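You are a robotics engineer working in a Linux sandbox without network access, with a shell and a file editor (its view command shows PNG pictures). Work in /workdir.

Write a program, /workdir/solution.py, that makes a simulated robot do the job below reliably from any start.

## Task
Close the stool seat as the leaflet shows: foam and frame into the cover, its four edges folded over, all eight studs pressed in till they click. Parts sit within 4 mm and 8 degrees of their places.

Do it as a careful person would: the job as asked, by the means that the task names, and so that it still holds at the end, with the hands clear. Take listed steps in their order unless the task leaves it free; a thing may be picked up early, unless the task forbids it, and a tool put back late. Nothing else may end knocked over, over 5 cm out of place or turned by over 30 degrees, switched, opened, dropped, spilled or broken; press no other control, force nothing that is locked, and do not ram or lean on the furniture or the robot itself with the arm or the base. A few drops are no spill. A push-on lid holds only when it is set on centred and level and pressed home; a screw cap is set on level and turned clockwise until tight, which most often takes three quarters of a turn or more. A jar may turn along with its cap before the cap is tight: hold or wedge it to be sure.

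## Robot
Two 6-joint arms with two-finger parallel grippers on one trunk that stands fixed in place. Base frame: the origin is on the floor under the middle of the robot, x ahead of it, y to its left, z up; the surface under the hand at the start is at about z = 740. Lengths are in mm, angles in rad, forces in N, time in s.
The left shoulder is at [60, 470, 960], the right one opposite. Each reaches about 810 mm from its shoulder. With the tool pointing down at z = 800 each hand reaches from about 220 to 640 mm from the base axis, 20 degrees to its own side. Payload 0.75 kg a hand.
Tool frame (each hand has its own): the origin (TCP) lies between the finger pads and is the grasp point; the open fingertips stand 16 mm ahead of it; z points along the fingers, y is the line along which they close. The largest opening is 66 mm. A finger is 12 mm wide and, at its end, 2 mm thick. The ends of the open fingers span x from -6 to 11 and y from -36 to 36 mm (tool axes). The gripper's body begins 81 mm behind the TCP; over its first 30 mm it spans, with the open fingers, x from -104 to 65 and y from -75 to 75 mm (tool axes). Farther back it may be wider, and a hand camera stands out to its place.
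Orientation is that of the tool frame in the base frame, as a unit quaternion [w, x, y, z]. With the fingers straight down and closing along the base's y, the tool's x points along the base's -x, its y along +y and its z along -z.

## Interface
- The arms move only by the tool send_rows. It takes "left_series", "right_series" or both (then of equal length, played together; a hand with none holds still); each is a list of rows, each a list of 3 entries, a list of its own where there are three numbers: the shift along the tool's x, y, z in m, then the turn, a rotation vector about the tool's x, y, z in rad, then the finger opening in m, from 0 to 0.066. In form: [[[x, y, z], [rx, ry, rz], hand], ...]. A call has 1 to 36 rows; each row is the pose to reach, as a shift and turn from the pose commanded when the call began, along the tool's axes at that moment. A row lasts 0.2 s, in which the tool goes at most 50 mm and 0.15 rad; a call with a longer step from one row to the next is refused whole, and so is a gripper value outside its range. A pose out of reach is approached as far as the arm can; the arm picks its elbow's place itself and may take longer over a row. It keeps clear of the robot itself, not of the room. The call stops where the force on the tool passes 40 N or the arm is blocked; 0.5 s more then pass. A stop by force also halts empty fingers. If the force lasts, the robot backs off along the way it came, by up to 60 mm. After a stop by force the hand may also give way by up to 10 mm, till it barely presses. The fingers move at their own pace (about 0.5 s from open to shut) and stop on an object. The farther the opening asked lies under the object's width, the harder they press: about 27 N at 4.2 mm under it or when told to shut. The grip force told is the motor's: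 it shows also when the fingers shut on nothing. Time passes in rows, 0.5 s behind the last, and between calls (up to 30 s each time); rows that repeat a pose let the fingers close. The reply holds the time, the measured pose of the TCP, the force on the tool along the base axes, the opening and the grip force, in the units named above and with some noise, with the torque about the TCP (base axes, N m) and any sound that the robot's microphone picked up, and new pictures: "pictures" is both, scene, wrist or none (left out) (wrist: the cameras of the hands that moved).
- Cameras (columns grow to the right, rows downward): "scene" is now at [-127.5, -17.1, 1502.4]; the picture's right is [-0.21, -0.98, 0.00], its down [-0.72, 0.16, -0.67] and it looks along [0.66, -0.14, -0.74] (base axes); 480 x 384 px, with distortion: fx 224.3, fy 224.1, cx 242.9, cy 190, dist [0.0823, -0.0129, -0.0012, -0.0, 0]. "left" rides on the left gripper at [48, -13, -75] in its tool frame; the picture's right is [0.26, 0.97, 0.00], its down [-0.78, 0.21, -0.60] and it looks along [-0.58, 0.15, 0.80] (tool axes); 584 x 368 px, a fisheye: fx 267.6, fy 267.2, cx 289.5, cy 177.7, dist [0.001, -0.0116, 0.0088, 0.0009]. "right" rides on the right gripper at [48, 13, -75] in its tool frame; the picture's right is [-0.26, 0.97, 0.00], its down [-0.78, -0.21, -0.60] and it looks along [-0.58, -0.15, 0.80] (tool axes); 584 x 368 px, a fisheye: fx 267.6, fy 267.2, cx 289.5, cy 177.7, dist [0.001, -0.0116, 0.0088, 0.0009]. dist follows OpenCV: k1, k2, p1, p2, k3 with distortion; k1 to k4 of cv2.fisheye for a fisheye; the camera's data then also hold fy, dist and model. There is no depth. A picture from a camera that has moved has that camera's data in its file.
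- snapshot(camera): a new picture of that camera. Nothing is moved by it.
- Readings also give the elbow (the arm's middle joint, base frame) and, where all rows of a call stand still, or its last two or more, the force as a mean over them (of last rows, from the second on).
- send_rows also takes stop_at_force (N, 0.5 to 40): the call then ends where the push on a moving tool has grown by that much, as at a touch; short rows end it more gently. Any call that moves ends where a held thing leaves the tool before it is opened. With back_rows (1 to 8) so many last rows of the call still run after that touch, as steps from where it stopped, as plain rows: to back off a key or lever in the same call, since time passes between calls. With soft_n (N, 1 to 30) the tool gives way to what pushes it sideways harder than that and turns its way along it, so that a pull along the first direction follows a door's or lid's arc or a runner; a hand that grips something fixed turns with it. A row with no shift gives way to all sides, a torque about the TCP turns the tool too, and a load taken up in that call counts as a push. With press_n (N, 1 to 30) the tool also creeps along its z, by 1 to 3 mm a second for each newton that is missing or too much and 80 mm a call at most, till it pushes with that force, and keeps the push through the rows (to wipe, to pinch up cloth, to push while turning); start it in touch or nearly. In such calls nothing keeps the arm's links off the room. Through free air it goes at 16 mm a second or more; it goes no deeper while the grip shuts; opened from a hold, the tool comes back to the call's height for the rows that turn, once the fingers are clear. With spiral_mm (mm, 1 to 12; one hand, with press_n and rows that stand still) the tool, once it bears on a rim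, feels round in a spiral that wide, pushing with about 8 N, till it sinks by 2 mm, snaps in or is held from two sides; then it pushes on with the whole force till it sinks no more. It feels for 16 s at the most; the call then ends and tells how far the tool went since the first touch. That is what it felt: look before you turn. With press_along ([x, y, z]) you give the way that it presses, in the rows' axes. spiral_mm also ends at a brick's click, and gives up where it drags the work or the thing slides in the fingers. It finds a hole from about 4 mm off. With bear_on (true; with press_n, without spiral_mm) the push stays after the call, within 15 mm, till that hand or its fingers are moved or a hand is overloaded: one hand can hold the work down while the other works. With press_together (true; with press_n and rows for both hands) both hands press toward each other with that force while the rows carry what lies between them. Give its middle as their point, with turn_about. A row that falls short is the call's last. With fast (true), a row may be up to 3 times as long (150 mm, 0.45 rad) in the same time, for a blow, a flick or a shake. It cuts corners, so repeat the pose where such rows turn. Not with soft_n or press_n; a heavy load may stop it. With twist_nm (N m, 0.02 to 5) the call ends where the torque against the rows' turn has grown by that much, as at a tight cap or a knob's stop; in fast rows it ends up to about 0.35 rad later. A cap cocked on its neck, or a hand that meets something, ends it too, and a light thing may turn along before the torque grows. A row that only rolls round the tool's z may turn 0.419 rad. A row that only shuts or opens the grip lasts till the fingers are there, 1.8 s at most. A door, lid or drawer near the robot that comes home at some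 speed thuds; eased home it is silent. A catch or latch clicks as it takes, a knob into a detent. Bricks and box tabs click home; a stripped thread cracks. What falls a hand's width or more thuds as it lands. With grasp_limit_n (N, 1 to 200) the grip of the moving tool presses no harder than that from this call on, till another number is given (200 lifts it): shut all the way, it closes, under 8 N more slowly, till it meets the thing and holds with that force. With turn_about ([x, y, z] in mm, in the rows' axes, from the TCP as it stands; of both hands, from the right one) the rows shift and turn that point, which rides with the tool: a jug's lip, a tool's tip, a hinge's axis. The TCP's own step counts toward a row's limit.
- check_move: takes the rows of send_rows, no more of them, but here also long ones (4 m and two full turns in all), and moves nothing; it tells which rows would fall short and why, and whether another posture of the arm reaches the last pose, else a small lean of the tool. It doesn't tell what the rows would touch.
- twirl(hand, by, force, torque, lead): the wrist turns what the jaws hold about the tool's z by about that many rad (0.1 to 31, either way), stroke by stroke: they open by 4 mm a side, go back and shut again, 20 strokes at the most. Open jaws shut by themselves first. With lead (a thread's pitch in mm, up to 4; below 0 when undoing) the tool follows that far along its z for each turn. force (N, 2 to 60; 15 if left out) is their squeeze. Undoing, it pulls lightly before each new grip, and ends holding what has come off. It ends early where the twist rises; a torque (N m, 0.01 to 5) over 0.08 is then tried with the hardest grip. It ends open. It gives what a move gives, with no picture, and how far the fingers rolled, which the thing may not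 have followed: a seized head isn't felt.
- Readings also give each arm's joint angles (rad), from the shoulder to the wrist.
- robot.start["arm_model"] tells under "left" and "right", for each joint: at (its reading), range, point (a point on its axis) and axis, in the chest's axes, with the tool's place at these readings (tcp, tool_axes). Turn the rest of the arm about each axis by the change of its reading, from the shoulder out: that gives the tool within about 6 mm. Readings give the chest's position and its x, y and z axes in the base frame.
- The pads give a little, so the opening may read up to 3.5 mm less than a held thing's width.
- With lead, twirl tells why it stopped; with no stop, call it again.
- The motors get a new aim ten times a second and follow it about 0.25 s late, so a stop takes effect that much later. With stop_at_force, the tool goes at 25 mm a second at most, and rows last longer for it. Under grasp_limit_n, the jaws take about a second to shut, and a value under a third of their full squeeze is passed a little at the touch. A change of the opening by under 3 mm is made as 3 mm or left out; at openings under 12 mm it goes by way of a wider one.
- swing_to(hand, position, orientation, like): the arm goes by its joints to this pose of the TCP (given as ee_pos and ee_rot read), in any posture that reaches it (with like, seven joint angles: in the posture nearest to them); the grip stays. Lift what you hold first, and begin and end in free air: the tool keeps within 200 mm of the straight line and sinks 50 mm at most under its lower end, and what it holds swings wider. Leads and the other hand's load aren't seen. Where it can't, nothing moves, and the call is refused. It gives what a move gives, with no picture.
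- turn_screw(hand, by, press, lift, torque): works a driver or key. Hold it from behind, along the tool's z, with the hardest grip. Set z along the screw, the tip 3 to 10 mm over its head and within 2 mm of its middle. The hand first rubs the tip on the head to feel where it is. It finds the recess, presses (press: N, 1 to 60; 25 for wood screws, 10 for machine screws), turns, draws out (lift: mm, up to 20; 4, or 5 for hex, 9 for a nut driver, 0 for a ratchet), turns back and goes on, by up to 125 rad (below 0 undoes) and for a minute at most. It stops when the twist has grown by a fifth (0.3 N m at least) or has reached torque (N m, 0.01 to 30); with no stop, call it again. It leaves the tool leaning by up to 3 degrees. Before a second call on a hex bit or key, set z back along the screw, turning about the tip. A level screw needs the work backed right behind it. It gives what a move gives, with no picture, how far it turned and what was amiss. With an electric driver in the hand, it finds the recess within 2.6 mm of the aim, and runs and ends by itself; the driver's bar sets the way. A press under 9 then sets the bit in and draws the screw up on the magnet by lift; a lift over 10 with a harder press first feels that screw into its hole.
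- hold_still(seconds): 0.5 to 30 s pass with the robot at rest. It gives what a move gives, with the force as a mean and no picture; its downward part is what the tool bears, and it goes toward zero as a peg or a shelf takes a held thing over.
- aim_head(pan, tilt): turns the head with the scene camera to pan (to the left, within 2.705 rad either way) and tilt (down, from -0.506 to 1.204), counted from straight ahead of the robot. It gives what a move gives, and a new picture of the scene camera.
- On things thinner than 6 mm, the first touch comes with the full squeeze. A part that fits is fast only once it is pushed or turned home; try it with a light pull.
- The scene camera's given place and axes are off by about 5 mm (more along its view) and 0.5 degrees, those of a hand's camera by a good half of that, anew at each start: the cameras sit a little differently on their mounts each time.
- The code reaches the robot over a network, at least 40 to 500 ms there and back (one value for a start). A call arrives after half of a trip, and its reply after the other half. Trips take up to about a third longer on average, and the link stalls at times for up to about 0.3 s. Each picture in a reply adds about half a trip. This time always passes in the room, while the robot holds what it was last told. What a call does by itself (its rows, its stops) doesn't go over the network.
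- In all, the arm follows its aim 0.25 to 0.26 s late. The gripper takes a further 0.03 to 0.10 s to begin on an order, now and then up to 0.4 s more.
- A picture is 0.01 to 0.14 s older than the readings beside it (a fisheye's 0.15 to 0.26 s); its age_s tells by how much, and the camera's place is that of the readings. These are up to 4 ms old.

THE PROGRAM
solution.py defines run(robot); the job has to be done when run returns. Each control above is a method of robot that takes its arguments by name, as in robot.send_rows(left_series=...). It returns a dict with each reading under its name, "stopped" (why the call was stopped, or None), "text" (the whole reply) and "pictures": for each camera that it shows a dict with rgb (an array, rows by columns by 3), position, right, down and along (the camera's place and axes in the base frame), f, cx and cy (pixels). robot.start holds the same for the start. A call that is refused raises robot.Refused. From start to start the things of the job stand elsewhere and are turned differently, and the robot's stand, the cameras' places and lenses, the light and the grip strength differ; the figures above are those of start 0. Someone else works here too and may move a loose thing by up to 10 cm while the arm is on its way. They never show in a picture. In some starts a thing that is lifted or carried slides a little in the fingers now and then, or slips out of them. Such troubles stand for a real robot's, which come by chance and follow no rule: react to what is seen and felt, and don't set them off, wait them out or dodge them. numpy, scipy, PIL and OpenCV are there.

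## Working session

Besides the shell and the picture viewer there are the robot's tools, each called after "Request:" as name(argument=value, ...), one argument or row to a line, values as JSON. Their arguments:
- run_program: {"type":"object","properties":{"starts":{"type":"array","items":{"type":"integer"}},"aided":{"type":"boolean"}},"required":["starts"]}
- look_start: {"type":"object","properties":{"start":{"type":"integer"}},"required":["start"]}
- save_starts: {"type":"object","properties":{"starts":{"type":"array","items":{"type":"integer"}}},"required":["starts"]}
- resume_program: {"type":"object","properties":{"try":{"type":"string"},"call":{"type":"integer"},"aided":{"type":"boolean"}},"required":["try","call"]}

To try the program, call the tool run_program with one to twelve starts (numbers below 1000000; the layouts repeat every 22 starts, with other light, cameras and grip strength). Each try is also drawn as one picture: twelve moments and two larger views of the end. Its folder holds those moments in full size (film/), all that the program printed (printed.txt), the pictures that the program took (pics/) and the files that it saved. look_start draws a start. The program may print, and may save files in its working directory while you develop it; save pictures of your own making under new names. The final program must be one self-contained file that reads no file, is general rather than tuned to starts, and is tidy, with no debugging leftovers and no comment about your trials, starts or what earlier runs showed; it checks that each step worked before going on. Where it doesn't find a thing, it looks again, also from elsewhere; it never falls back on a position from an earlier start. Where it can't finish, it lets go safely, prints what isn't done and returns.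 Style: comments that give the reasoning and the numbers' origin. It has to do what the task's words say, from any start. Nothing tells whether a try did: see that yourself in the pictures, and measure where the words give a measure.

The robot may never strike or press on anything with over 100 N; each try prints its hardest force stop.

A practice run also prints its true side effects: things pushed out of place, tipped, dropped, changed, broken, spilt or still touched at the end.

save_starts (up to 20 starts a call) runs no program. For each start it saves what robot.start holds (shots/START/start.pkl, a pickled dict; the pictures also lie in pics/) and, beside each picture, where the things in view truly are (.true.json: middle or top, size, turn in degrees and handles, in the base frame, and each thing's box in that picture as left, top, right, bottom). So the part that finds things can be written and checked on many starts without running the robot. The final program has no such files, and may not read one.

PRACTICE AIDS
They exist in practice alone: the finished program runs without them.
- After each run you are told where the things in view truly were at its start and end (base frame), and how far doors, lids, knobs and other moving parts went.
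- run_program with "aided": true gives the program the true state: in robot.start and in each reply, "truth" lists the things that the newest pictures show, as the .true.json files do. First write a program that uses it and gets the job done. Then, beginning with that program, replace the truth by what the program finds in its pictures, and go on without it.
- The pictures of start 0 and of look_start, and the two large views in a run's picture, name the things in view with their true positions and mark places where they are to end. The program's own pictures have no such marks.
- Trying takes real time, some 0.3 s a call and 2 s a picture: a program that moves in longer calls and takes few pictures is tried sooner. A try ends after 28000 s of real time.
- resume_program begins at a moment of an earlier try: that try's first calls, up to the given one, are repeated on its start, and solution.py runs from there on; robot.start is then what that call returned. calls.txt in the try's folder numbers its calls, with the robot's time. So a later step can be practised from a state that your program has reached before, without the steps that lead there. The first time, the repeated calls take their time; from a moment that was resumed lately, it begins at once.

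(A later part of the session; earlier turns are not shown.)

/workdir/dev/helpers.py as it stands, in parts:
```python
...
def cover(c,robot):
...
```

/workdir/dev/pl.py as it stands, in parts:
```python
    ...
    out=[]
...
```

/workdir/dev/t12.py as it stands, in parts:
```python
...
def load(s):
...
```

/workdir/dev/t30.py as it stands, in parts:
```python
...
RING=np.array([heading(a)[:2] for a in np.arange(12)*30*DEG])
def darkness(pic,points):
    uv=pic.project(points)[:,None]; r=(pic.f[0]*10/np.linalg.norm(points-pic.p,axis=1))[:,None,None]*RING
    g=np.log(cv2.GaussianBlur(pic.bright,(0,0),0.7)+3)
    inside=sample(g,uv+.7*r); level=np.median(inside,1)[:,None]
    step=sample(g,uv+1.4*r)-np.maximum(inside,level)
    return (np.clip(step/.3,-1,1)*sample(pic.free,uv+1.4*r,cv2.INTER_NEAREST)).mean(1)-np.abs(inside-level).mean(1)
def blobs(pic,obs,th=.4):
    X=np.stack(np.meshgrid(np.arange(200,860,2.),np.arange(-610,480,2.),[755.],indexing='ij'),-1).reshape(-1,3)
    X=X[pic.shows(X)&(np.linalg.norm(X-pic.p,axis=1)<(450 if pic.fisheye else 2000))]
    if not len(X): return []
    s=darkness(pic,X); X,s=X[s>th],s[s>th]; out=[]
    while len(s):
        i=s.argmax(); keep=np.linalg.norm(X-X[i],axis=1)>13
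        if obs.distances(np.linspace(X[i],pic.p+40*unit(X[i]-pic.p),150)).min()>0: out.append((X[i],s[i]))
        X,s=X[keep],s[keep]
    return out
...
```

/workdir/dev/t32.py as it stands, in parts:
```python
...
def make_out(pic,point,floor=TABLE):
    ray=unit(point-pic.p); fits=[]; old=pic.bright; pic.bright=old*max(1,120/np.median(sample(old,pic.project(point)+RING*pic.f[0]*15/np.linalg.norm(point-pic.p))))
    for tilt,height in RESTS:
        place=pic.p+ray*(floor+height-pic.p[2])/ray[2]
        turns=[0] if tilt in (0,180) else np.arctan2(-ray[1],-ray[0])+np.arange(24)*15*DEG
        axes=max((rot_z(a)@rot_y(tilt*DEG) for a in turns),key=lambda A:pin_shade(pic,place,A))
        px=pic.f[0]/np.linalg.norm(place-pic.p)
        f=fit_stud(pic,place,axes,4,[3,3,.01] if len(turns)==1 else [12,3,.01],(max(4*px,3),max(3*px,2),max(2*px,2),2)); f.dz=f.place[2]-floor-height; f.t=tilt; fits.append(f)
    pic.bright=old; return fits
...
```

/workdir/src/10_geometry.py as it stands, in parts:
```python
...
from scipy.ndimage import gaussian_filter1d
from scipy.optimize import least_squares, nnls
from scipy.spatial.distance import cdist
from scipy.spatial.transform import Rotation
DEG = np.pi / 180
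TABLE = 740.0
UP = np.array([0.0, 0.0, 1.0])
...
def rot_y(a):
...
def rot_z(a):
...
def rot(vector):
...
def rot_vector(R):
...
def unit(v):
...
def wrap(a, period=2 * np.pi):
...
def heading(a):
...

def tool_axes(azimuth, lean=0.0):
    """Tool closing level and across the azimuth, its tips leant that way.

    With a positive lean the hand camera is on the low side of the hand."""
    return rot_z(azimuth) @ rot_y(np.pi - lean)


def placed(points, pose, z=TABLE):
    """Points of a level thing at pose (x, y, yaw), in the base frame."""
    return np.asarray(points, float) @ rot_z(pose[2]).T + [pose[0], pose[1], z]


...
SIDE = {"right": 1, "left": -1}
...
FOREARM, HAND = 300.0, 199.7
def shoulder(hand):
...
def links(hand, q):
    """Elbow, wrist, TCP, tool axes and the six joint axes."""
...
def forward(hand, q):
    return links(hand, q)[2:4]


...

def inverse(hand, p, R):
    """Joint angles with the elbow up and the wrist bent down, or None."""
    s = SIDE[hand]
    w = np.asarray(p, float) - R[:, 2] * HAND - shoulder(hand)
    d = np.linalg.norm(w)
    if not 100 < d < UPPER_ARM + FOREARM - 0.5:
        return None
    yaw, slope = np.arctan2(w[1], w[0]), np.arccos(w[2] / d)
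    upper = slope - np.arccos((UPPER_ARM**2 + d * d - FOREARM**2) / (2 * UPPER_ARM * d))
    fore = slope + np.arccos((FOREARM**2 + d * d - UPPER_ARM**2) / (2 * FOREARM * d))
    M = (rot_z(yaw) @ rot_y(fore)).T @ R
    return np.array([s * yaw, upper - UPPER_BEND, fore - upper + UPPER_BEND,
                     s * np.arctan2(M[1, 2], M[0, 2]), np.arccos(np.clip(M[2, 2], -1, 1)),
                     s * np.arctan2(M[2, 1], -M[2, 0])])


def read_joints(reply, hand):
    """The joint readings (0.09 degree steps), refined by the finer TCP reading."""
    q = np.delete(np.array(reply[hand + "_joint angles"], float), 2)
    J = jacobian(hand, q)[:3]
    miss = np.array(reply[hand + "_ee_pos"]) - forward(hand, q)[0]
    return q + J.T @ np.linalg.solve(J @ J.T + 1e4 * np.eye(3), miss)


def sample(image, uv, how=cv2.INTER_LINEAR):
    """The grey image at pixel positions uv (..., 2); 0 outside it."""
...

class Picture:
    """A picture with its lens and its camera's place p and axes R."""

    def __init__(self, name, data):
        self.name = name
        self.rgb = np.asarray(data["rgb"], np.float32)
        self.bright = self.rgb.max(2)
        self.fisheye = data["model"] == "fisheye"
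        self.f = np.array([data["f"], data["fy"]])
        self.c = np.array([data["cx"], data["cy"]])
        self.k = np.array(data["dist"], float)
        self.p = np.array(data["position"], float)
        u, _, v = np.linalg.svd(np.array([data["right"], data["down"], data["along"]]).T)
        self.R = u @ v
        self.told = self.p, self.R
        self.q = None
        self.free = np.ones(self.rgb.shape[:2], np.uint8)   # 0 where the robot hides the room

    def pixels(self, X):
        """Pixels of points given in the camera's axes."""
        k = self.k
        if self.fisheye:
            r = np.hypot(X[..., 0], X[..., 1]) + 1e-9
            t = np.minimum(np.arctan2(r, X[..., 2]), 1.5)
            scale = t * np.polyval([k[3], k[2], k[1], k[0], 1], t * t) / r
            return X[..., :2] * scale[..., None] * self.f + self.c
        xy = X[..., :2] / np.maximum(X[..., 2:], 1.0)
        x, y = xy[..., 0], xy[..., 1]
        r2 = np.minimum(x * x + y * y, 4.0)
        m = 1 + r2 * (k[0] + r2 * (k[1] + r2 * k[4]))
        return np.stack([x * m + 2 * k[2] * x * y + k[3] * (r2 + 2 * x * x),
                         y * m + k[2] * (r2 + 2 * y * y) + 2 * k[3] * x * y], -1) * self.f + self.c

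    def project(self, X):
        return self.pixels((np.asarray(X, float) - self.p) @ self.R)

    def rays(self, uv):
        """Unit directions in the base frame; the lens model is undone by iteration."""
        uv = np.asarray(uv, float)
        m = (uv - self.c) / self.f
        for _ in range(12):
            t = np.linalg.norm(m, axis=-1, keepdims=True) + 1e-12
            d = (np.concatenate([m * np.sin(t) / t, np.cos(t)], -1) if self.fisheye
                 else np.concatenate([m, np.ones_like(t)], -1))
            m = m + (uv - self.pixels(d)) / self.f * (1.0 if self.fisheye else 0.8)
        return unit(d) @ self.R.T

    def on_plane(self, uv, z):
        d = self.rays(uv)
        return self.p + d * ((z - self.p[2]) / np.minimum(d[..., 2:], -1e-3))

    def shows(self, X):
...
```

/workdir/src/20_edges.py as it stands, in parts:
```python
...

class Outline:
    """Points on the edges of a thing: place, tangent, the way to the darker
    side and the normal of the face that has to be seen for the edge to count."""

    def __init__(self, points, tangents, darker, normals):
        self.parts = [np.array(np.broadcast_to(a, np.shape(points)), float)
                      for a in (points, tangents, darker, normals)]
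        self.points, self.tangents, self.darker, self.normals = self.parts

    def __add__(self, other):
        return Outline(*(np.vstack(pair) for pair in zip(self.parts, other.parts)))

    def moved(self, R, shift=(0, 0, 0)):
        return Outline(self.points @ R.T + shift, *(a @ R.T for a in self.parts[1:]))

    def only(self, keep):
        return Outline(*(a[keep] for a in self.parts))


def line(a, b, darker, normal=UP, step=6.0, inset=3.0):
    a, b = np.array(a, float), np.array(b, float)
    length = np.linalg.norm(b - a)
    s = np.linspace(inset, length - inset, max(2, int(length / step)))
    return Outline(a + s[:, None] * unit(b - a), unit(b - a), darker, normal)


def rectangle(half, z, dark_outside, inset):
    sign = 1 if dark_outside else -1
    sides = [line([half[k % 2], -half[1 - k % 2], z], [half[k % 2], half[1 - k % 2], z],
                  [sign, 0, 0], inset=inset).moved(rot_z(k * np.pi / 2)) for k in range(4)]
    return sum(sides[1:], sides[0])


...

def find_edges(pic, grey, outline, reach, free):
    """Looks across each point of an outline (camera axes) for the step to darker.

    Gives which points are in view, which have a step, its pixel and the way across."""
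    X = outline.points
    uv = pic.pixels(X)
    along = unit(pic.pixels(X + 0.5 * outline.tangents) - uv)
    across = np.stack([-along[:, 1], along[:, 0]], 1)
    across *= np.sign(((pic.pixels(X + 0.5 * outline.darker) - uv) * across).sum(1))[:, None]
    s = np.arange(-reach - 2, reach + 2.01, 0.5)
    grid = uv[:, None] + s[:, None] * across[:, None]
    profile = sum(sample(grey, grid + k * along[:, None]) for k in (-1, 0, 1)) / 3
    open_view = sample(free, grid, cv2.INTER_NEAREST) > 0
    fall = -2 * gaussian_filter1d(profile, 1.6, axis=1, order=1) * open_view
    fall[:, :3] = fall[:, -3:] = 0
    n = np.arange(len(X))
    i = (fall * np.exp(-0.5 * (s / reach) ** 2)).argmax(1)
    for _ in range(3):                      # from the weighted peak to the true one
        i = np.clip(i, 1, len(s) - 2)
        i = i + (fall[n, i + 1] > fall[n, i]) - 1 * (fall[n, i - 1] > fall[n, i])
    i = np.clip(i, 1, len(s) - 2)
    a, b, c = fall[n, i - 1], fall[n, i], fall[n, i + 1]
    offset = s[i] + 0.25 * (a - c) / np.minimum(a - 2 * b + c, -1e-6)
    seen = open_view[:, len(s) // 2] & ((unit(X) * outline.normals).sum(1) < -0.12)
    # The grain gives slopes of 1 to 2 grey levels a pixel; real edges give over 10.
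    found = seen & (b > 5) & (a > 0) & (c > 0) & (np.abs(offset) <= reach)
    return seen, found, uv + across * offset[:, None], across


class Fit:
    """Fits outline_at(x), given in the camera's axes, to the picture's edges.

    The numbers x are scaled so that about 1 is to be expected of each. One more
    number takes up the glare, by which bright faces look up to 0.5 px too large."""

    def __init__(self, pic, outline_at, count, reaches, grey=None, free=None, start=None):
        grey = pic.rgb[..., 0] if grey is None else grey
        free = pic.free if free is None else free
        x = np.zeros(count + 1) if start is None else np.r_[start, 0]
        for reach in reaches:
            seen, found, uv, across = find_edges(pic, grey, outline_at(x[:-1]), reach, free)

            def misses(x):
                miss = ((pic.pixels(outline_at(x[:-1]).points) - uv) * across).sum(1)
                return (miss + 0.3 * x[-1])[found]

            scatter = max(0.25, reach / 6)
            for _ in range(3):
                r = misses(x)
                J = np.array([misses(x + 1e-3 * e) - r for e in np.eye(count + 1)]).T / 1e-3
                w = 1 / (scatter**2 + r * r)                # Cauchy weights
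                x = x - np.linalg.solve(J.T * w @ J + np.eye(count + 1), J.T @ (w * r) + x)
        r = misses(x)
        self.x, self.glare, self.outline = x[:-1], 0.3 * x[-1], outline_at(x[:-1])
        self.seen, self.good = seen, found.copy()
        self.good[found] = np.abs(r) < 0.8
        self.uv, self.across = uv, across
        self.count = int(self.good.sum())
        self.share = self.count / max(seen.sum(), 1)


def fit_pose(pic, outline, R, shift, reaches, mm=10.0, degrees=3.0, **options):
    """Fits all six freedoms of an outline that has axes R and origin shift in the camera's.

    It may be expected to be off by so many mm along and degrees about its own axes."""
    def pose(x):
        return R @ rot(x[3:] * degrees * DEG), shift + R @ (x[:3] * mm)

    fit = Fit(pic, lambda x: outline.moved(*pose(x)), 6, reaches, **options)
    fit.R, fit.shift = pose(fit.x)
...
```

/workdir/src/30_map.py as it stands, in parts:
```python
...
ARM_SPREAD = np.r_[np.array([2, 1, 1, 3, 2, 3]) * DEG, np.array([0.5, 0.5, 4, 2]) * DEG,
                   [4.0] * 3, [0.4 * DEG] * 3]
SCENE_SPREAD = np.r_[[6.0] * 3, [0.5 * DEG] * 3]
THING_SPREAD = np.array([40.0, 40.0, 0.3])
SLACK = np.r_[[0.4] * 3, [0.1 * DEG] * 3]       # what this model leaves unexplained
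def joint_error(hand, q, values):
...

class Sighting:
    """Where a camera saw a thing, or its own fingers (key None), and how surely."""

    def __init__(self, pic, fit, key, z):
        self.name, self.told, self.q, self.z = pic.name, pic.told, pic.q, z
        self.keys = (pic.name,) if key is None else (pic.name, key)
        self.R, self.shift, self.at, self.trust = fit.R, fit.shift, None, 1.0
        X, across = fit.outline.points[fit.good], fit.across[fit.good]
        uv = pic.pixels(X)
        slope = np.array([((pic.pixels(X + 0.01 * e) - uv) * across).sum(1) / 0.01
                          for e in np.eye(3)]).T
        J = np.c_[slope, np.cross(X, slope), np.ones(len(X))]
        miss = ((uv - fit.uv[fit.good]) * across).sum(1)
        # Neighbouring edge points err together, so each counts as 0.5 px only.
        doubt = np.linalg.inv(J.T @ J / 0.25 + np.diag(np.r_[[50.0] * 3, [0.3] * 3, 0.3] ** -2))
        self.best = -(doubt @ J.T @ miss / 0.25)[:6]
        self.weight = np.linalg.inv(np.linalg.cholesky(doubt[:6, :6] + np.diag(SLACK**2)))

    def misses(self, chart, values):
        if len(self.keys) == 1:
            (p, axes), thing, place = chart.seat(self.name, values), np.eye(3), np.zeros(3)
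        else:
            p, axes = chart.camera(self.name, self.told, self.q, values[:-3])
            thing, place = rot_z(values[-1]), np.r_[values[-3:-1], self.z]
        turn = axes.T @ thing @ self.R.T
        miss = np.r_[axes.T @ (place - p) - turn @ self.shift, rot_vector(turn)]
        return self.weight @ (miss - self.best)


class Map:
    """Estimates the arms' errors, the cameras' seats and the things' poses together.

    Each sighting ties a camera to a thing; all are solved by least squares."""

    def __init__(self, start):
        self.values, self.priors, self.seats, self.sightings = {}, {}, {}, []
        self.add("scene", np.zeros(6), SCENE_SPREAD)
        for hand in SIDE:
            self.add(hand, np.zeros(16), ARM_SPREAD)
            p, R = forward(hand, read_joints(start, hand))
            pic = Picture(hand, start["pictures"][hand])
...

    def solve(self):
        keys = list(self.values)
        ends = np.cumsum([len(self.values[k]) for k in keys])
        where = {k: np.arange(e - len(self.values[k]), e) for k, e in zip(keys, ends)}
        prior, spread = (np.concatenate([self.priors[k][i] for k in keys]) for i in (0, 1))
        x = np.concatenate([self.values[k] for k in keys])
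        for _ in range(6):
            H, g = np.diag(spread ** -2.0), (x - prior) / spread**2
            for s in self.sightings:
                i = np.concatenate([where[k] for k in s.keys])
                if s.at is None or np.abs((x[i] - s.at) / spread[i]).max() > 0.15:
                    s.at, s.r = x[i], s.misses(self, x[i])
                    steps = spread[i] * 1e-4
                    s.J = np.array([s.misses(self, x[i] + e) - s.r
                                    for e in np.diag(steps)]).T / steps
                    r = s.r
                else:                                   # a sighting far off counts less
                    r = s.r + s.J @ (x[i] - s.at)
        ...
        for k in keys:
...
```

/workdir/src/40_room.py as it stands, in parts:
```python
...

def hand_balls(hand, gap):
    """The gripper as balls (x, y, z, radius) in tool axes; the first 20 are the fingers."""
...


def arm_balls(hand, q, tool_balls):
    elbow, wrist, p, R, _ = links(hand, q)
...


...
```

View /workdir/view/a.png

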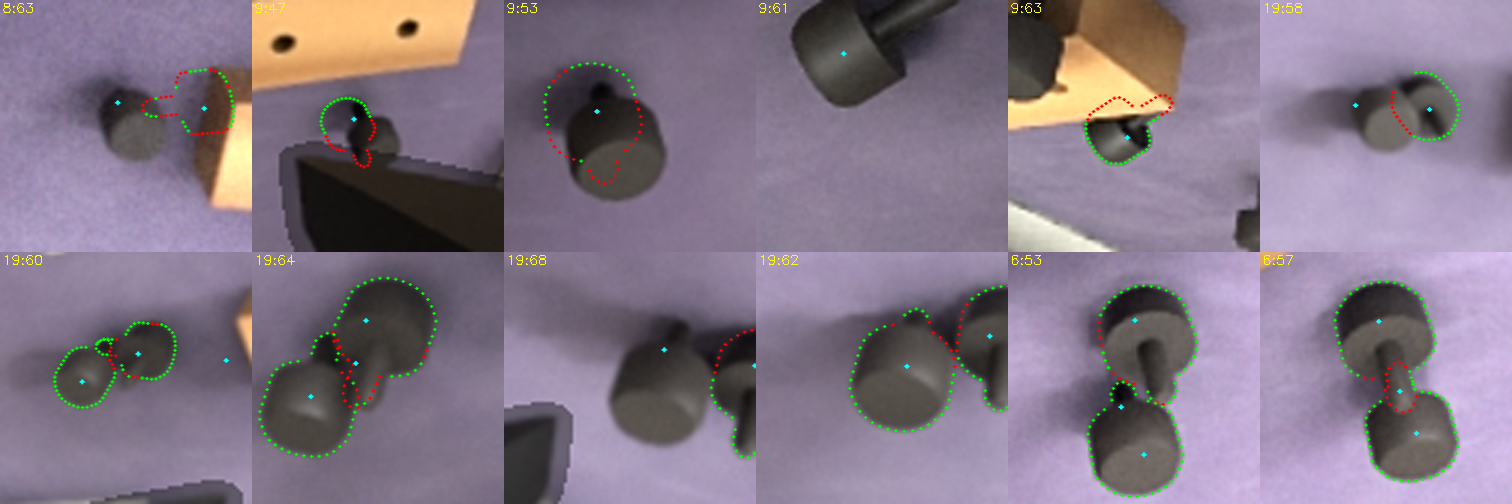

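```bash
cd /workdir/dev; python - <<'EOF'
s=open('t30.py').read()
a=s.index("def darkness"); b=s.index("def blobs")
s=s[:a]+'''def darkness(pic,points):
    uv=pic.project(points)[:,None]; r=(pic.f[0]*10/np.linalg.norm(points-pic.p,axis=1))[:,None,None]*RING
    g=np.log(cv2.GaussianBlur(pic.bright+1.5*np.ptp(pic.rgb,axis=2),(0,0),0.7)+3)
    inside=sample(g,uv+.75*r)
    step=sample(g,uv+1.35*r)-np.maximum(inside,np.percentile(inside,80,axis=1)[:,None])
    return (np.tanh(step/.35)*sample(pic.free,uv+1.35*r,cv2.INTER_NEAREST)).mean(1)
'''+s[b:]
open('t30.py','w').write(s)
EOF
python t32.py; python t33.py | head -2; python - <<'EOF'
from lib import *
rows=pickle.load(open('/tmp/rows.pkl','rb'))
print('false blob scores',np.sort([r[4] for r in rows if r[3]>18])[::-1][:15]); print('true',np.percentile([r[4] for r in rows if r[3]<10],[0,5,10,25,50]))
EOF
sed -i 's/old=pic.bright; pic.bright=old\*max(1,120\/np.median(sample(old,/old=pic.bright; new=old+np.ptp(pic.rgb,axis=2); pic.bright=new*max(1,150\/np.median(sample(new,/' t32.py; python t32.py; python t33.py
```

```text
179 17.562705755233765
false [19, 13, 12, 12, 12, 10, 8, 8]
6 47 D267 180 [ 604. -395.] -> 90 34 || 6 71 D226 0 [555. 129.] -> 180 0 || 8 49 D262 90 [ 533. -395.] -> 0 2 || 8 55 D163 90 [ 533. -395.] -> 62 -4 || 8 57 D165 90 [ 533. -395.] -> 62 -8 || 9 51 D149 0 [ 584. -280.] -> 0 14 || 9 61 D141 63 [649. 302.] -> 90 4 || 9 63 D257 63 [649. 302.] -> 62 12 || 19 58 D279 180 [595. 210.] -> 0 18 || 19 58 D270 0 [594. 190.] -> 0 -1 || 107
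false blob scores [0.79 0.62 0.62 0.6  0.59 0.58 0.58 0.56 0.55 0.55 0.54 0.54 0.53 0.53 0.52]
true [0.4  0.43 0.45 0.53 0.7 ]
179 20.532817363739014
false [18, 15, 15, 13, 12, 11, 11, 10]
6 71 D226 0 [555. 129.] -> 180 -2 || 8 49 D262 90 [ 533. -395.] -> 0 -1 || 8 55 D163 90 [ 533. -395.] -> 0 -4 || 8 57 D165 90 [ 533. -395.] -> 90 -3 || 9 51 D149 0 [ 584. -280.] -> 0 14 || 9 57 D333 0 [637. -47.] -> 0 4 || 9 61 D141 63 [649. 302.] -> 62 3 || 9 63 D257 63 [649. 302.] -> 62 12 || 9 69 D221 63 [649. 302.] -> 62 18 || 19 58 D279 180 [595. 210.] -> 180 17 || 19 58 D270 0 [594. 190.] -> 0 2 || 107
(6, np.False_) 15 [-5.94  3.36 -0.07] [0.85 0.66 0.51]
(6, np.True_) 5 [-8.94  1.86  0.15] [0.78 1.01 0.19]
(8, np.False_) 4 [-4.22  1.15  0.33] [0.61 0.2  0.76]
(8, np.True_) 4 [-3.36 -1.13 -0.64] [1.95 1.09 0.98]
(9, np.False_) 3 [ 0.22 -4.8   1.59] [0.18 0.32 0.44]
(9, np.True_) 5 [ 6.42 -4.19 -0.78] [1.99 2.11 0.72]
(19, np.False_) 3 [0.42 6.42 1.16] [1.04 0.66 0.78]
(19, np.True_) 11 [-5.16  6.04 -0.36] [1.01 0.59 0.76]
```

```bash
cd /workdir; python - <<'EOF'
import re
# ---------------- geometry
s=open('src/10_geometry.py').read()
s=s.replace('''from scipy.optimize import least_squares, nnls
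''','''from scipy.optimize import nnls
''')
s=s.replace('''def placed(points, pose, z=TABLE):
    """Points of a level thing at pose (x, y, yaw), in the base frame."""
    return np.asarray(points, float) @ rot_z(pose[2]).T + [pose[0], pose[1], z]
''','''class Pose:
    """Axes R and origin p. pose(points) and pose * other carry into the outer frame."""

    def __init__(self, R=np.eye(3), p=(0, 0, 0)):
        self.R, self.p = R, np.array(p, float)

    def __call__(self, points):
        return np.asarray(points, float) @ self.R.T + self.p

    def __mul__(self, other):
        return Pose(self.R @ other.R, self(other.p))

    def __invert__(self):
        return Pose(self.R.T, -self.p @ self.R)

    def __add__(self, shift):
        return Pose(self.R, self.p + shift)

    def back(self, distance):
        return self + -distance * self.R[:, 2]

    def toward(self, other, share):
        turn = rot(rot_vector(other.R @ self.R.T) * share)
        return Pose(turn @ self.R, self.p + (other.p - self.p) * share)

    def apart(self, other, lever):
        """The distance to another pose; a turn counts as the shift at a lever's end."""
        return np.linalg.norm(np.r_[other.p - self.p, lever * rot_vector(other.R @ self.R.T)])

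    @property
    def yaw(self):
        return bearing(self.R[:, 0])

    @property
    def tilt(self):
        return np.arccos(np.clip(self.R[2, 2], -1, 1))


def level(x, y, yaw, z=TABLE):
    return Pose(rot_z(yaw), (x, y, z))


def pinned(R, point, place):
    """The pose with axes R that has a point of its own at a place."""
    return Pose(R, place - R @ point)
''')
s=s.replace('''def tool_axes(''','''def bearing(v):
    return np.arctan2(v[1], v[0])


def grid(*axes):
    return np.stack(np.meshgrid(*axes, indexing="ij"), -1).reshape(-1, len(axes))


def tool_axes(''')
s=s.replace("    return links(hand, q)[2:4]\n","    p, R = links(hand, q)[2:4]\n    return Pose(R, p)\n")
s=s.replace("def inverse(hand, p, R):","def inverse(hand, tool):").replace("w = np.asarray(p, float) - R[:, 2] * HAND - shoulder(hand)","w = tool.p - tool.R[:, 2] * HAND - shoulder(hand)").replace("M = (rot_z(yaw) @ rot_y(fore)).T @ R","M = (rot_z(yaw) @ rot_y(fore)).T @ tool.R")
s=s.replace("forward(hand, q)[0]","forward(hand, q).p")
a=s.index("class Picture")
s=s[:a]+'''class Picture:
    """A picture with its lens and its camera's pose."""

    def __init__(self, name, data):
        self.name = name
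        self.rgb = np.asarray(data["rgb"], np.float32)
        # The grey studs are dark in this; shadows keep their colour and stay lighter.
        self.vivid = self.rgb.max(2) + np.ptp(self.rgb, axis=2)
        self.fisheye = data["model"] == "fisheye"
        self.f = np.array([data["f"], data["fy"]])
        self.c = np.array([data["cx"], data["cy"]])
        self.k = np.array(data["dist"], float)
        u, _, v = np.linalg.svd(np.array([data["right"], data["down"], data["along"]]).T)
        self.camera = self.told = Pose(u @ v, data["position"])
        self.q = self.gap = None                            # of the hand that took it
        self.free = np.ones(self.rgb.shape[:2], np.uint8)   # 0 where the robot hides the room

    def pixels(self, X):
        """Pixels of points given in the camera's axes."""
        k = self.k
        if self.fisheye:
            r = np.hypot(X[..., 0], X[..., 1]) + 1e-9
            t = np.minimum(np.arctan2(r, X[..., 2]), 1.5)
            scale = t * np.polyval([k[3], k[2], k[1], k[0], 1], t * t) / r
            return X[..., :2] * scale[..., None] * self.f + self.c
        xy = X[..., :2] / np.maximum(X[..., 2:], 1.0)
        x, y = xy[..., 0], xy[..., 1]
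        r2 = np.minimum(x * x + y * y, 4.0)
        m = 1 + r2 * (k[0] + r2 * (k[1] + r2 * k[4]))
        return np.stack([x * m + 2 * k[2] * x * y + k[3] * (r2 + 2 * x * x),
                         y * m + k[2] * (r2 + 2 * y * y) + 2 * k[3] * x * y], -1) * self.f + self.c

    def project(self, X):
        return self.pixels((~self.camera)(X))

    def scale(self, X):
        """Pixels for a millimetre at these points."""
        return self.f[0] / np.linalg.norm(X - self.camera.p, axis=-1)

    def shows(self, X):
        return sample(self.free, self.project(X), cv2.INTER_NEAREST) > 0


'''
open('src/10_geometry.py','w').write(s)

# ---------------- edges
s=open('src/20_edges.py').read()
a=s.index("class Outline"); b=s.index("def line(")
s=s[:a]+'''class Outline:
    """Points on the edges of a thing: place, tangent, the way to the darker side, the
    normal of the face that has to be seen for the edge to count, and a part's number."""

    def __init__(self, points, tangents, darker, normals, part=-1):
        self.points, self.tangents, self.darker, self.normals = self.vectors = [
            np.broadcast_to(np.asarray(a, float), np.shape(points))
            for a in (points, tangents, darker, normals)]
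        self.part = np.broadcast_to(part, len(points))

    def moved(self, pose):
        return Outline(pose(self.points), *(a @ pose.R.T for a in self.vectors[1:]), self.part)

    def only(self, keep):
        return Outline(*(a[keep] for a in self.vectors), self.part[keep])


def joined(outlines, part=None):
    outlines = list(outlines)
    return Outline(*(np.vstack(a) for a in zip(*(o.vectors for o in outlines))),
                   np.concatenate([o.part for o in outlines]) if part is None else part)


def quarter(k):
    return Pose(rot_z(k * np.pi / 2))


'''+s[b:]
a=s.index("def rectangle("); b=s.index("def find_edges(")
s=s[:a]+'''def rectangle(half, z, darker, inset, normal=UP):
    """darker is +1 for outside and -1 for inside; the normal is that of the side at +x."""
    return joined(line([half[k % 2], -half[1 - k % 2], z], [half[k % 2], half[1 - k % 2], z],
                       [darker, 0, 0], normal, inset=inset).moved(quarter(k)) for k in range(4))


def hole(centre, radius, count, normal=UP):
    out = np.array([heading(a) for a in np.arange(count) * 2 * np.pi / count])
    return Outline(out * radius + centre, np.cross(UP, out), -out, normal)


'''+s[b:]
a=s.index("class Fit:")
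s=s[:a]+'''class Fit:
    """Fits the pose of an outline to a picture's edges, within shrinking reaches (px).

    It may be off the expected pose by so many mm along and degrees about its own axes.
    The part numbered `loose` may also shift and turn in its plane, by `play` mm.
    One more number takes up the glare, by which bright faces look up to 0.5 px too large."""

    def __init__(self, pic, grey, outline, expected, reaches, mm, degrees,
                 free=None, start=None, loose=None, play=1.0):
        free = pic.free if free is None else free
        origin = ~pic.camera * expected
        spread = np.r_[np.broadcast_to(mm, 3), np.broadcast_to(degrees, 3) * DEG, 0.3]
        spread = spread if loose is None else np.r_[spread, play, play, play / 130]
        moves = (outline.part == loose)[:, None]

        def pose(x):
            return origin * Pose(rot(x[3:6]), x[:3])

        def points(x):
            if loose is None:
                return pose(x)(outline.points)
            return pose(x)(np.where(moves, level(*x[7:], 0)(outline.points), outline.points))

        def misses(x):
            return (((pic.pixels(points(x)) - uv) * across).sum(1) + x[6])[found]

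        x = np.zeros(len(spread)) if start is None else start
        for reach in reaches:
            now = Outline(points(x), *outline.moved(pose(x)).vectors[1:])
            seen, found, uv, across = find_edges(pic, grey, now, reach, free)
            scatter = max(0.25, reach / 6)
            for _ in range(3):
                r = misses(x)
                J = np.array([misses(x + 1e-3 * e) - r for e in np.diag(spread)]).T / 1e-3
                w = 1 / (scatter**2 + r * r)                # Cauchy weights
                x = x - spread * np.linalg.solve(J.T * w @ J + np.eye(len(x)), J.T @ (w * r) + x / spread)
        self.x, self.surprise = x, ((x / spread) ** 2).sum()
        self.relative, self.pose = pose(x), pic.camera * pose(x)
        self.points, self.part, self.uv, self.across = points(x), outline.part, uv, across
        self.seen, self.good = seen, found.copy()
        self.good[found] = np.abs(misses(x)) < 0.8
        self.count = int(self.good.sum())
        self.share = self.count / max(seen.sum(), 1)


def search(pic, grey, outline, around, span, turns, cell, best):
    """The likeliest poses of an outline within span (x, y) of a pose, in that pose's plane.

    The picture is laid out as top views, one for each height in the outline, and
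    the fall in brightness across the outline is summed for every place and turn."""
    pad = int(np.abs(outline.points[:, :2]).max() * 1.42 / cell) + 2
    nx, ny = (2 * int(s / cell) + 1 for s in span)
    xs, ys = (cell * (np.arange(n + 2 * pad) - pad - n // 2) for n in (nx, ny))
    grey = cv2.GaussianBlur(grey, (0, 0), 1.5 if pic.fisheye else 0.5)
    levels = np.round(outline.points[:, 2] / 5) * 5
    falls = {}
    for z in np.unique(levels):
        uv = pic.project(around(grid(xs, ys, [z]))).reshape(len(xs), len(ys), 2)
        free = cv2.erode(sample(pic.free, uv, cv2.INTER_NEAREST), np.ones((3, 3), np.uint8))
        fall = -np.array(np.gradient(sample(grey, uv)))
        fall *= free / (np.hypot(*fall) + 12)       # all clear edges count alike
        falls[z] = [cv2.GaussianBlur(f, (0, 0), 0.9) for f in fall]
    scores = np.zeros((len(turns), nx, ny), np.float32)
    for score, turn in zip(scores, turns):
        turned = outline.moved(Pose(rot_z(turn)))
        cells = np.round(turned.points[:, :2] / cell).astype(int) + pad
        ways = unit(turned.darker[:, :2]).astype(np.float32)
        for (i, j), way, z in zip(cells[::2], ways[::2], levels[::2]):
            for k in (0, 1):
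                score += way[k] * falls[z][k][i:i + nx, j:j + ny]
    poses = []
    for _ in range(best):
        k, i, j = np.unravel_index(scores.argmax(), scores.shape)
        poses.append(around * level(xs[i + pad], ys[j + pad], turns[k], 0))
        scores[np.abs(wrap(turns - turns[k], np.pi)) < 7 * DEG,
               max(i - 3, 0):i + 4, max(j - 3, 0):j + 4] = -1e9
    return poses


'''
open('src/20_edges.py','w').write(s)
EOF
cat > src/25_shapes.py <<'EOF'
# ---------------------------------------------------------------- the parts
# All sizes are measured in the hand cameras' pictures. A part's own x runs along
# its longer side, and its origin lies under its middle.

RIM = 49.0                      # height of the cover's wall, where the edges hinge
HINGE = (141.0, 126.0)          # of the short (0, 2) and the long edges (1, 3)
OPEN = 134 * DEG                # an edge as it lies at first
SEATS = {"foam": 4.0, "frame": 44.0}    # the heights at which they lie in the cover
FRAME_TOP, SEAT_TOP = 64.0, 68.0        # the frame's upper face, and a folded edge's
WINDOW = (81.0, 71.0)           # half the frame's opening; the webbing is at its bottom
SIZES = {"foam": (135, 120, 40), "frame": (136, 121, 20), "block": (90, 20, 24)}
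HOLES = np.array([(x * a, y * b, 0.0) for x, y in ((70, 102), (117, 58)) for b in (1, -1) for a in (1, -1)])
OUT = np.array([1.0, 0.0, 0.0])
INSIDE = 4                      # the frame's part number; the edges have 0 to 3

FOAM = joined([rectangle(SIZES["foam"], 40, 1, 14), hole([37, 0, 40], 23, 24), hole([-37, 0, 40], 23, 24)])
FRAME_MIDDLE = joined([rectangle(WINDOW, 20, -1, 8)] + [hole(c + 20 * UP, 3.4, 8) for c in HOLES], INSIDE)
FRAME = joined([rectangle(SIZES["frame"], 20, 1, 10), FRAME_MIDDLE])
# A block's skyline: the top edges of the sides that face away, the bottom ones of the others.
BLOCK = joined([rectangle(SIZES["block"], 24, 1, 3, -OUT), rectangle(SIZES["block"], 0, 1, 3, OUT)])
# The leaflet is an A3 board that leans back by 30 degrees; its origin is under its front edge.
LEAFLET = joined([line([2, -210, 4], [2, 210, 4], -OUT, step=12),
                  line([150, -210, 261], [150, 210, 261], OUT, step=12),
                  line([2, 210, 4], [150, 210, 261], [0, 1, 0], step=14),
                  line([2, -210, 4], [150, -210, 261], [0, -1, 0], step=14)])
OUTLINES = {"foam": FOAM, "frame": FRAME, "block": BLOCK, "leaflet": LEAFLET}
# Weights of red, green and blue: wood is red against the table, but less blue than the cover.
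COLOURS = {"cover": (0.33, 0, 0.67), "block": (1.2, 0, -0.8)}


def edge_outline(k, folded):
    """Cover edge k: it rises 14 mm from the hinge, then runs 41.5 mm inward."""
    half, spacing = ((84.7, 58), (99.8, 70))[k % 2]
    if folded:      # its upper face with the eyelets' dark rings, and its fold against the table
        z = SEAT_TOP - RIM
        parts = [line([-39, -half, z], [-39, half, z], -OUT, step=8),
                 line([-1, -half - 22, z - 0.7], [-1, half + 22, z - 0.7], OUT, -OUT, step=10)]
        parts += [hole([-24, s * spacing, z + 0.2], 7.25, 16) for s in (1, -1)]
    else:           # its lower face with the mitres and the eyelets' holes
        parts = [line([-41.5, -half, 13.9], [-41.5, half, 13.9], -OUT, -UP)]
        for s in (1, -1):
            parts += [line([-41.5, s * half, 13.9], [-15.5, s * (half + 26), 13.9], [-1, s, 0], -UP, 4),
                      hole([-26.4, s * spacing, 13.9], 4.9, 10, -UP)]
    return joined(parts, k).moved(quarter(k) * Pose(rot_y(0 if folded else OPEN), [HINGE[k % 2], 0, RIM]))


def finger_outline(gap):
    """The three edges by which the hand camera sees each fingertip, in tool axes."""
    parts = []
    for s in (1, -1):
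        far, near, outer = ([x, s * (gap / 2 + y), 16] for x, y in ((-1.7, 0), (7.8, 0), (7.8, 2.3)))
        parts += [line(far, np.add(far, [-10.7, s * 2.9, -30]), [0, s, 0], -UP, 2.6, 4.5),
                  line(far, near, [0, s, -0.2], -UP, 1.5, 1.5),
                  line(outer, np.add(outer, [5.2, s * 10.5, -25]), [-1, 0, -0.5], -UP, 2.2, 4)]
    return joined(parts)


def finger_hulls(gap):
    """Corners of each finger's blade and of its root, in tool axes."""
    blade = [(x, y, 16) for x in (-1.7, 7.8) for y in (0, 2.3)]
    heel = [(x, y, -44) for x in (-23.2, 20.3) for y in (5.9, 27.4)]
    root = [(x, y, z) for x in (-24, 26) for y in (6, 44) for z in (-42, -74)]
    return [(np.array(hull, float) + [0, gap / 2, 0]) * [1, s, 1]
            for hull in (blade + heel, root) for s in (1, -1)]


TIP = np.array([3.0, 0.0, 16.0])        # midway between the fingertips' ends, in tool axes
PINCH = np.array([3.0, 0.0, 12.0])      # where they take a stud's head


EOF
cat > src/27_studs.py <<'EOF'
# ---------------------------------------------------------------- seeing studs
# A stud's origin is the middle of its head, and its pin points along its -z.

def turned_shape(profile):
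    return np.array([r * heading(a) + z * UP for r, z in profile for a in np.arange(36) * 10 * DEG])


STUD_HEAD = turned_shape([(8.5, 7), (10, 4.4), (10, -5.2)])
STUD_PIN = turned_shape([(3.1, -5.2), (2.9, -18.7), (1.6, -21)])
STUD_BALLS = np.array([(0, 0, 0.5, 10.5), (0, 0, -12, 3.5), (0, 0, -18, 3.5)])
PIN_TIP = np.array([0.0, 0.0, -21.0])
SUNK = SEAT_TOP + 6.0           # the origin's height in the cover, with the head on the eyelet
# How a stud can rest (tilt, its origin's height): on its pin, on pin and rim, on its side, on its head.
RESTS = ((0, 21.0), (62, 11.3), (90, 10.0), (180, 7.0))
RING = np.array([heading(a)[:2] for a in np.arange(12) * 30 * DEG])


def silhouette(pic, stud):
    """The outline of a stud, in its own axes, as the picture's camera sees it."""
    shapes = STUD_HEAD, STUD_PIN
    pixels = [pic.project(stud(shape)).astype(np.float32) for shape in shapes]
    rings = [cv2.convexHull(uv, returnPoints=False)[:, 0] for uv in pixels]
    parts = []
    for k, (shape, uv, ring) in enumerate(zip(shapes, pixels, rings)):
        closed = np.r_[ring, ring[0]]
        along = np.r_[0, np.cumsum(np.linalg.norm(np.diff(uv[closed], axis=0), axis=1))]
        s = np.linspace(0, along[-1], (40, 24)[k], endpoint=False)
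        points, ahead, behind = (np.array([np.interp(s + d, along, c, period=along[-1])
                                           for c in shape[closed].T]).T for d in (0, 0.7, -0.7))
        part = Outline(points, unit(ahead - behind), unit(shape.mean(0) - points),
                       unit((~stud)(pic.camera.p)), k)
        other = pixels[1 - k][rings[1 - k]]         # where head and pin overlap there is no edge
        parts.append(part.only(np.array([cv2.pointPolygonTest(other, (float(u), float(v)), True) < -1.5
                                         for u, v in pic.project(stud(points))])))
    return joined(parts)


def fit_stud(pic, stud, mm, degrees, reach=4.0):
    """Fits a stud whose outline is within reach (mm) of the expected one.

    A stud in full view scores about 45; shadows and corners stay under 20."""
    px = pic.scale(stud.p)
    around = np.median(sample(pic.vivid, pic.project(stud.p) + 15 * px * RING))
    grey = pic.vivid * np.clip(150 / (around + 1), 1, 4)        # dim places count alike
    fit = None
    for reaches in (np.maximum(np.array([1, 0.7, 0.4, 0]) * reach * px, 2), (2, 2)):
        outline = silhouette(pic, fit.pose if fit else stud)    # it changes with the pose
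        fit = Fit(pic, grey, outline, stud, reaches, mm, degrees, start=fit.x if fit else None)
    fit.score = fit.count - 0.5 * (fit.seen.sum() - fit.count) - fit.surprise
    return fit


def dark_spots(pic, points):
    """Those points at which the picture has a dark disc of a head's size, best first.

    Each comes with the share of its rim that steps up to a brighter surround."""
    uv, rim = pic.project(points)[:, None], 10 * pic.scale(points)[:, None, None] * RING
    light = np.log(cv2.GaussianBlur(pic.vivid, (0, 0), 0.7) + 3)
    inside = sample(light, uv + 0.75 * rim)
    step = sample(light, uv + 1.35 * rim) - np.maximum(inside, np.sort(inside, 1)[:, -3:-2])
    shares = (np.tanh(step / 0.3) * sample(pic.free, uv + 1.35 * rim, cv2.INTER_NEAREST)).mean(1)
    points, shares = points[shares > 0.4], shares[shares > 0.4]
    while len(shares):
        best = shares.argmax()
        yield points[best], shares[best]
        others = np.linalg.norm(points - points[best], axis=1) > 13
        points, shares = points[others], shares[others]


def make_out_stud(pic, spot, floor):
    """The best fit of a stud to a dark spot, among the ways in which it can rest."""
    def pin_shade(stud):
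        uv, px = pic.project(stud(np.outer([0, -13, -16, -19], UP))), pic.scale(stud.p)
        aside = 6 * px * unit(uv[-1] - uv[0])[::-1] * [-1, 1]
        left, middle, right = (sample(pic.vivid, uv + k * aside) for k in (-1, 0, 1))
        return (np.minimum(left, right) - middle)[np.linalg.norm(uv - uv[0], axis=1) > 11.5 * px].sum()

    ray, fits = spot - pic.camera.p, []
    for tilt, height in RESTS:
        place = pic.camera.p + ray * (floor + height - pic.camera.p[2]) / ray[2]
        # Where no pin shows, the first turn wins: the pin points away behind the head.
        turns = bearing(-ray) + np.arange(24 if 0 < tilt < 180 else 1) * 15 * DEG
        stud = max((Pose(rot_z(turn) @ rot_y(tilt * DEG), place) for turn in turns), key=pin_shade)
        fits.append(fit_stud(pic, stud, 4, [12 if len(turns) > 1 else 3, 3, 0.01]))
    return max(fits, key=lambda fit: fit.score)


EOF
python - <<'EOF'
s=open('/workdir/src/30_map.py').read()
a=s.index("class Sighting"); b=s.index("    def solve(self)")
s=s[:a]+'''class Sighting:
    """Where a camera saw a thing on the table, or its own fingers (key None), and how surely."""

    def __init__(self, pic, fit, key):
        self.name, self.told, self.q = pic.name, pic.told, pic.q
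        self.keys = (pic.name,) if key is None else (pic.name, key)
        self.relative, self.at, self.trust = fit.relative, None, 1.0
        X, across = fit.points[fit.good], fit.across[fit.good]
        uv = pic.pixels(X)
        slope = np.array([((pic.pixels(X + 0.01 * e) - uv) * across).sum(1) / 0.01
                          for e in np.eye(3)]).T
        J = np.c_[slope, np.cross(X, slope), np.ones(len(X))]
        miss = ((uv - fit.uv[fit.good]) * across).sum(1)
        # Neighbouring edge points err together, so each counts as 0.5 px only.
        doubt = np.linalg.inv(J.T @ J / 0.25 + np.diag(np.r_[[50.0] * 3, [0.3] * 3, 0.3] ** -2))
        self.best = -(doubt @ J.T @ miss / 0.25)[:6]
        self.weight = np.linalg.inv(np.linalg.cholesky(doubt[:6, :6] + np.diag(SLACK**2)))

    def misses(self, chart, values):
        if len(self.keys) == 1:
            expected = ~chart.seat(self.name, values)
        else:
            expected = ~chart.camera(self.name, self.told, self.q, values[:-3]) * level(*values[-3:])
        miss = expected * ~self.relative
        return self.weight @ (np.r_[miss.p, rot_vector(miss.R)] - self.best)


class Map:
    """Estimates the arms' errors, the cameras' seats and the things' poses together.

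    Each sighting ties a camera to a thing; all are solved by least squares."""

    def __init__(self, start):
        self.values, self.priors, self.seats, self.sightings = {}, {}, {}, []
        self.add("scene", np.zeros(6), SCENE_SPREAD)
        for hand in SIDE:
            self.add(hand, np.zeros(16), ARM_SPREAD)
            camera = Picture(hand, start["pictures"][hand]).told
            self.seats[hand] = ~forward(hand, read_joints(start, hand)) * camera

    def add(self, key, values, spread):
        self.values[key] = np.array(values, float)
        self.priors[key] = np.array(values, float), np.array(spread, float)

    def true_joints(self, hand, q):
        return q + joint_error(hand, q, self.values[hand])

    def read_joints(self, hand, q):
        return q - joint_error(hand, q - self.values[hand][:6], self.values[hand])

    def seat(self, hand, values=None):
        """The camera's pose in tool axes."""
        values = self.values[hand] if values is None else values
        return Pose(rot(values[13:16]) @ self.seats[hand].R, self.seats[hand].p + values[10:13])

    def camera(self, name, told, q, values):
        if name == "scene":
            return Pose(rot(values[3:]) @ told.R, told.p + values[:3])
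        return forward(name, q + joint_error(name, q, values)) * self.seat(name, values)

    def correct(self, pic):
        pic.camera = self.camera(pic.name, pic.told, pic.q, self.values[pic.name])
        return pic

    def note(self, pic, fit, key=None):
        if key is not None and key not in self.values:
            self.add(key, [*fit.pose.p[:2], fit.pose.yaw], THING_SPREAD)
        self.sightings.append(Sighting(pic, fit, key))
        self.solve()
        self.correct(pic)

    def forget(self, key):
        self.sightings = [s for s in self.sightings if key not in s.keys]
        self.solve()

'''+s[b:]
open('/workdir/src/30_map.py','w').write(s)

s=open('/workdir/src/40_room.py').read()
a=s.index("def arm_balls")
s=s[:a]+'''def moved_balls(balls, pose):
    return np.c_[pose(balls[:, :3]), balls[:, 3]]


def arm_balls(hand, q, tool_balls):
    elbow, wrist, p, R, _ = links(hand, q)
    forearm = wrist + np.outer(np.linspace(0.17, 1, 6), elbow - wrist)
    return np.vstack([moved_balls(tool_balls, Pose(R, p)), np.c_[forearm, np.full(6, 45)]])


def slab_balls(size):
    """Balls that fill a part of a half length, half width and height."""
    x, y, r = size[0], size[1], size[2] / 2
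    return grid(np.linspace(r - x, x - r, 9), np.linspace(r - y, y - r, 8), [r], [r])


def box(pose, low, high):
    """A box (middle, half sizes, axes) between two corners in the axes of a pose."""
    low, high = np.array(low, float), np.array(high, float)
    return pose((low + high) / 2), (high - low) / 2, pose.R


class Obstacles:
    def __init__(self, boxes, balls):
        self.middles, self.halves, self.axes = (np.array(part) for part in zip(*boxes))
        self.balls = np.vstack([np.zeros((1, 4))] + balls)

    def local(self, points):
        return (points[None] - self.middles[:, None]) @ self.axes

    def gaps(self, balls):
        """From each of these balls to the nearest obstacle; negative where they overlap."""
        beyond = np.abs(self.local(balls[:, :3])) - self.halves[:, None]
        to_boxes = np.linalg.norm(np.maximum(beyond, 0), axis=2) + np.minimum(beyond.max(2), 0)
        to_balls = cdist(balls[:, :3], self.balls[:, :3]) - self.balls[:, 3]
        return np.minimum(to_boxes.min(0), to_balls.min(1)) - balls[:, 3]

    def hide(self, eye, points):
        """Which of the points an eye cannot see."""
        start = self.local(eye[None])
        way = self.local(points) - start + 1e-9
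        low, high = ((s * self.halves[:, None] - start) / way for s in (-1, 1))
        enter, leave = np.minimum(low, high).max(2), np.maximum(low, high).min(2)
        hidden = (np.maximum(enter, 0) < np.minimum(leave, 1)).any(0)
        ways, to_balls = points - eye, self.balls[:, :3] - eye
        along = np.clip(ways @ to_balls.T / (ways**2).sum(1)[:, None], 0, 1)
        apart = np.linalg.norm(along[..., None] * ways[:, None] - to_balls, axis=2)
        return hidden | (apart < self.balls[:, 3]).any(1)


FLOOR = level(0, 0, 0)
TABLE_TOP = box(FLOOR, (-500, -1500, -300), (1500, 1500, 0))
# The robot's own base plate, the post of its head and the feet of its arms.
TRUNK = [box(FLOOR, (-400, -640, 0), (181, 640, 97)), box(FLOOR, (-260, -70, 0), (-160, 70, 650))]
TRUNK += [box(level(60, -470 * s, 0), (-110, -85, 0), (75, 85, 270)) for s in (1, -1)]


'''
s=s.replace('''def hand_balls(''','''def awkward(q):
    """Near a straight elbow or wrist, small moves of the hand need large ones of the joints."""
    return 4 * max(1.1 - q[2], 0) ** 2 + 8 * max(0.8 - q[4], 0) ** 2 + 0.1 * (q[3] ** 2 + q[5] ** 2)


def hand_balls(''')
open('/workdir/src/40_room.py','w').write(s)
EOF
```

```text
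(no output)
```

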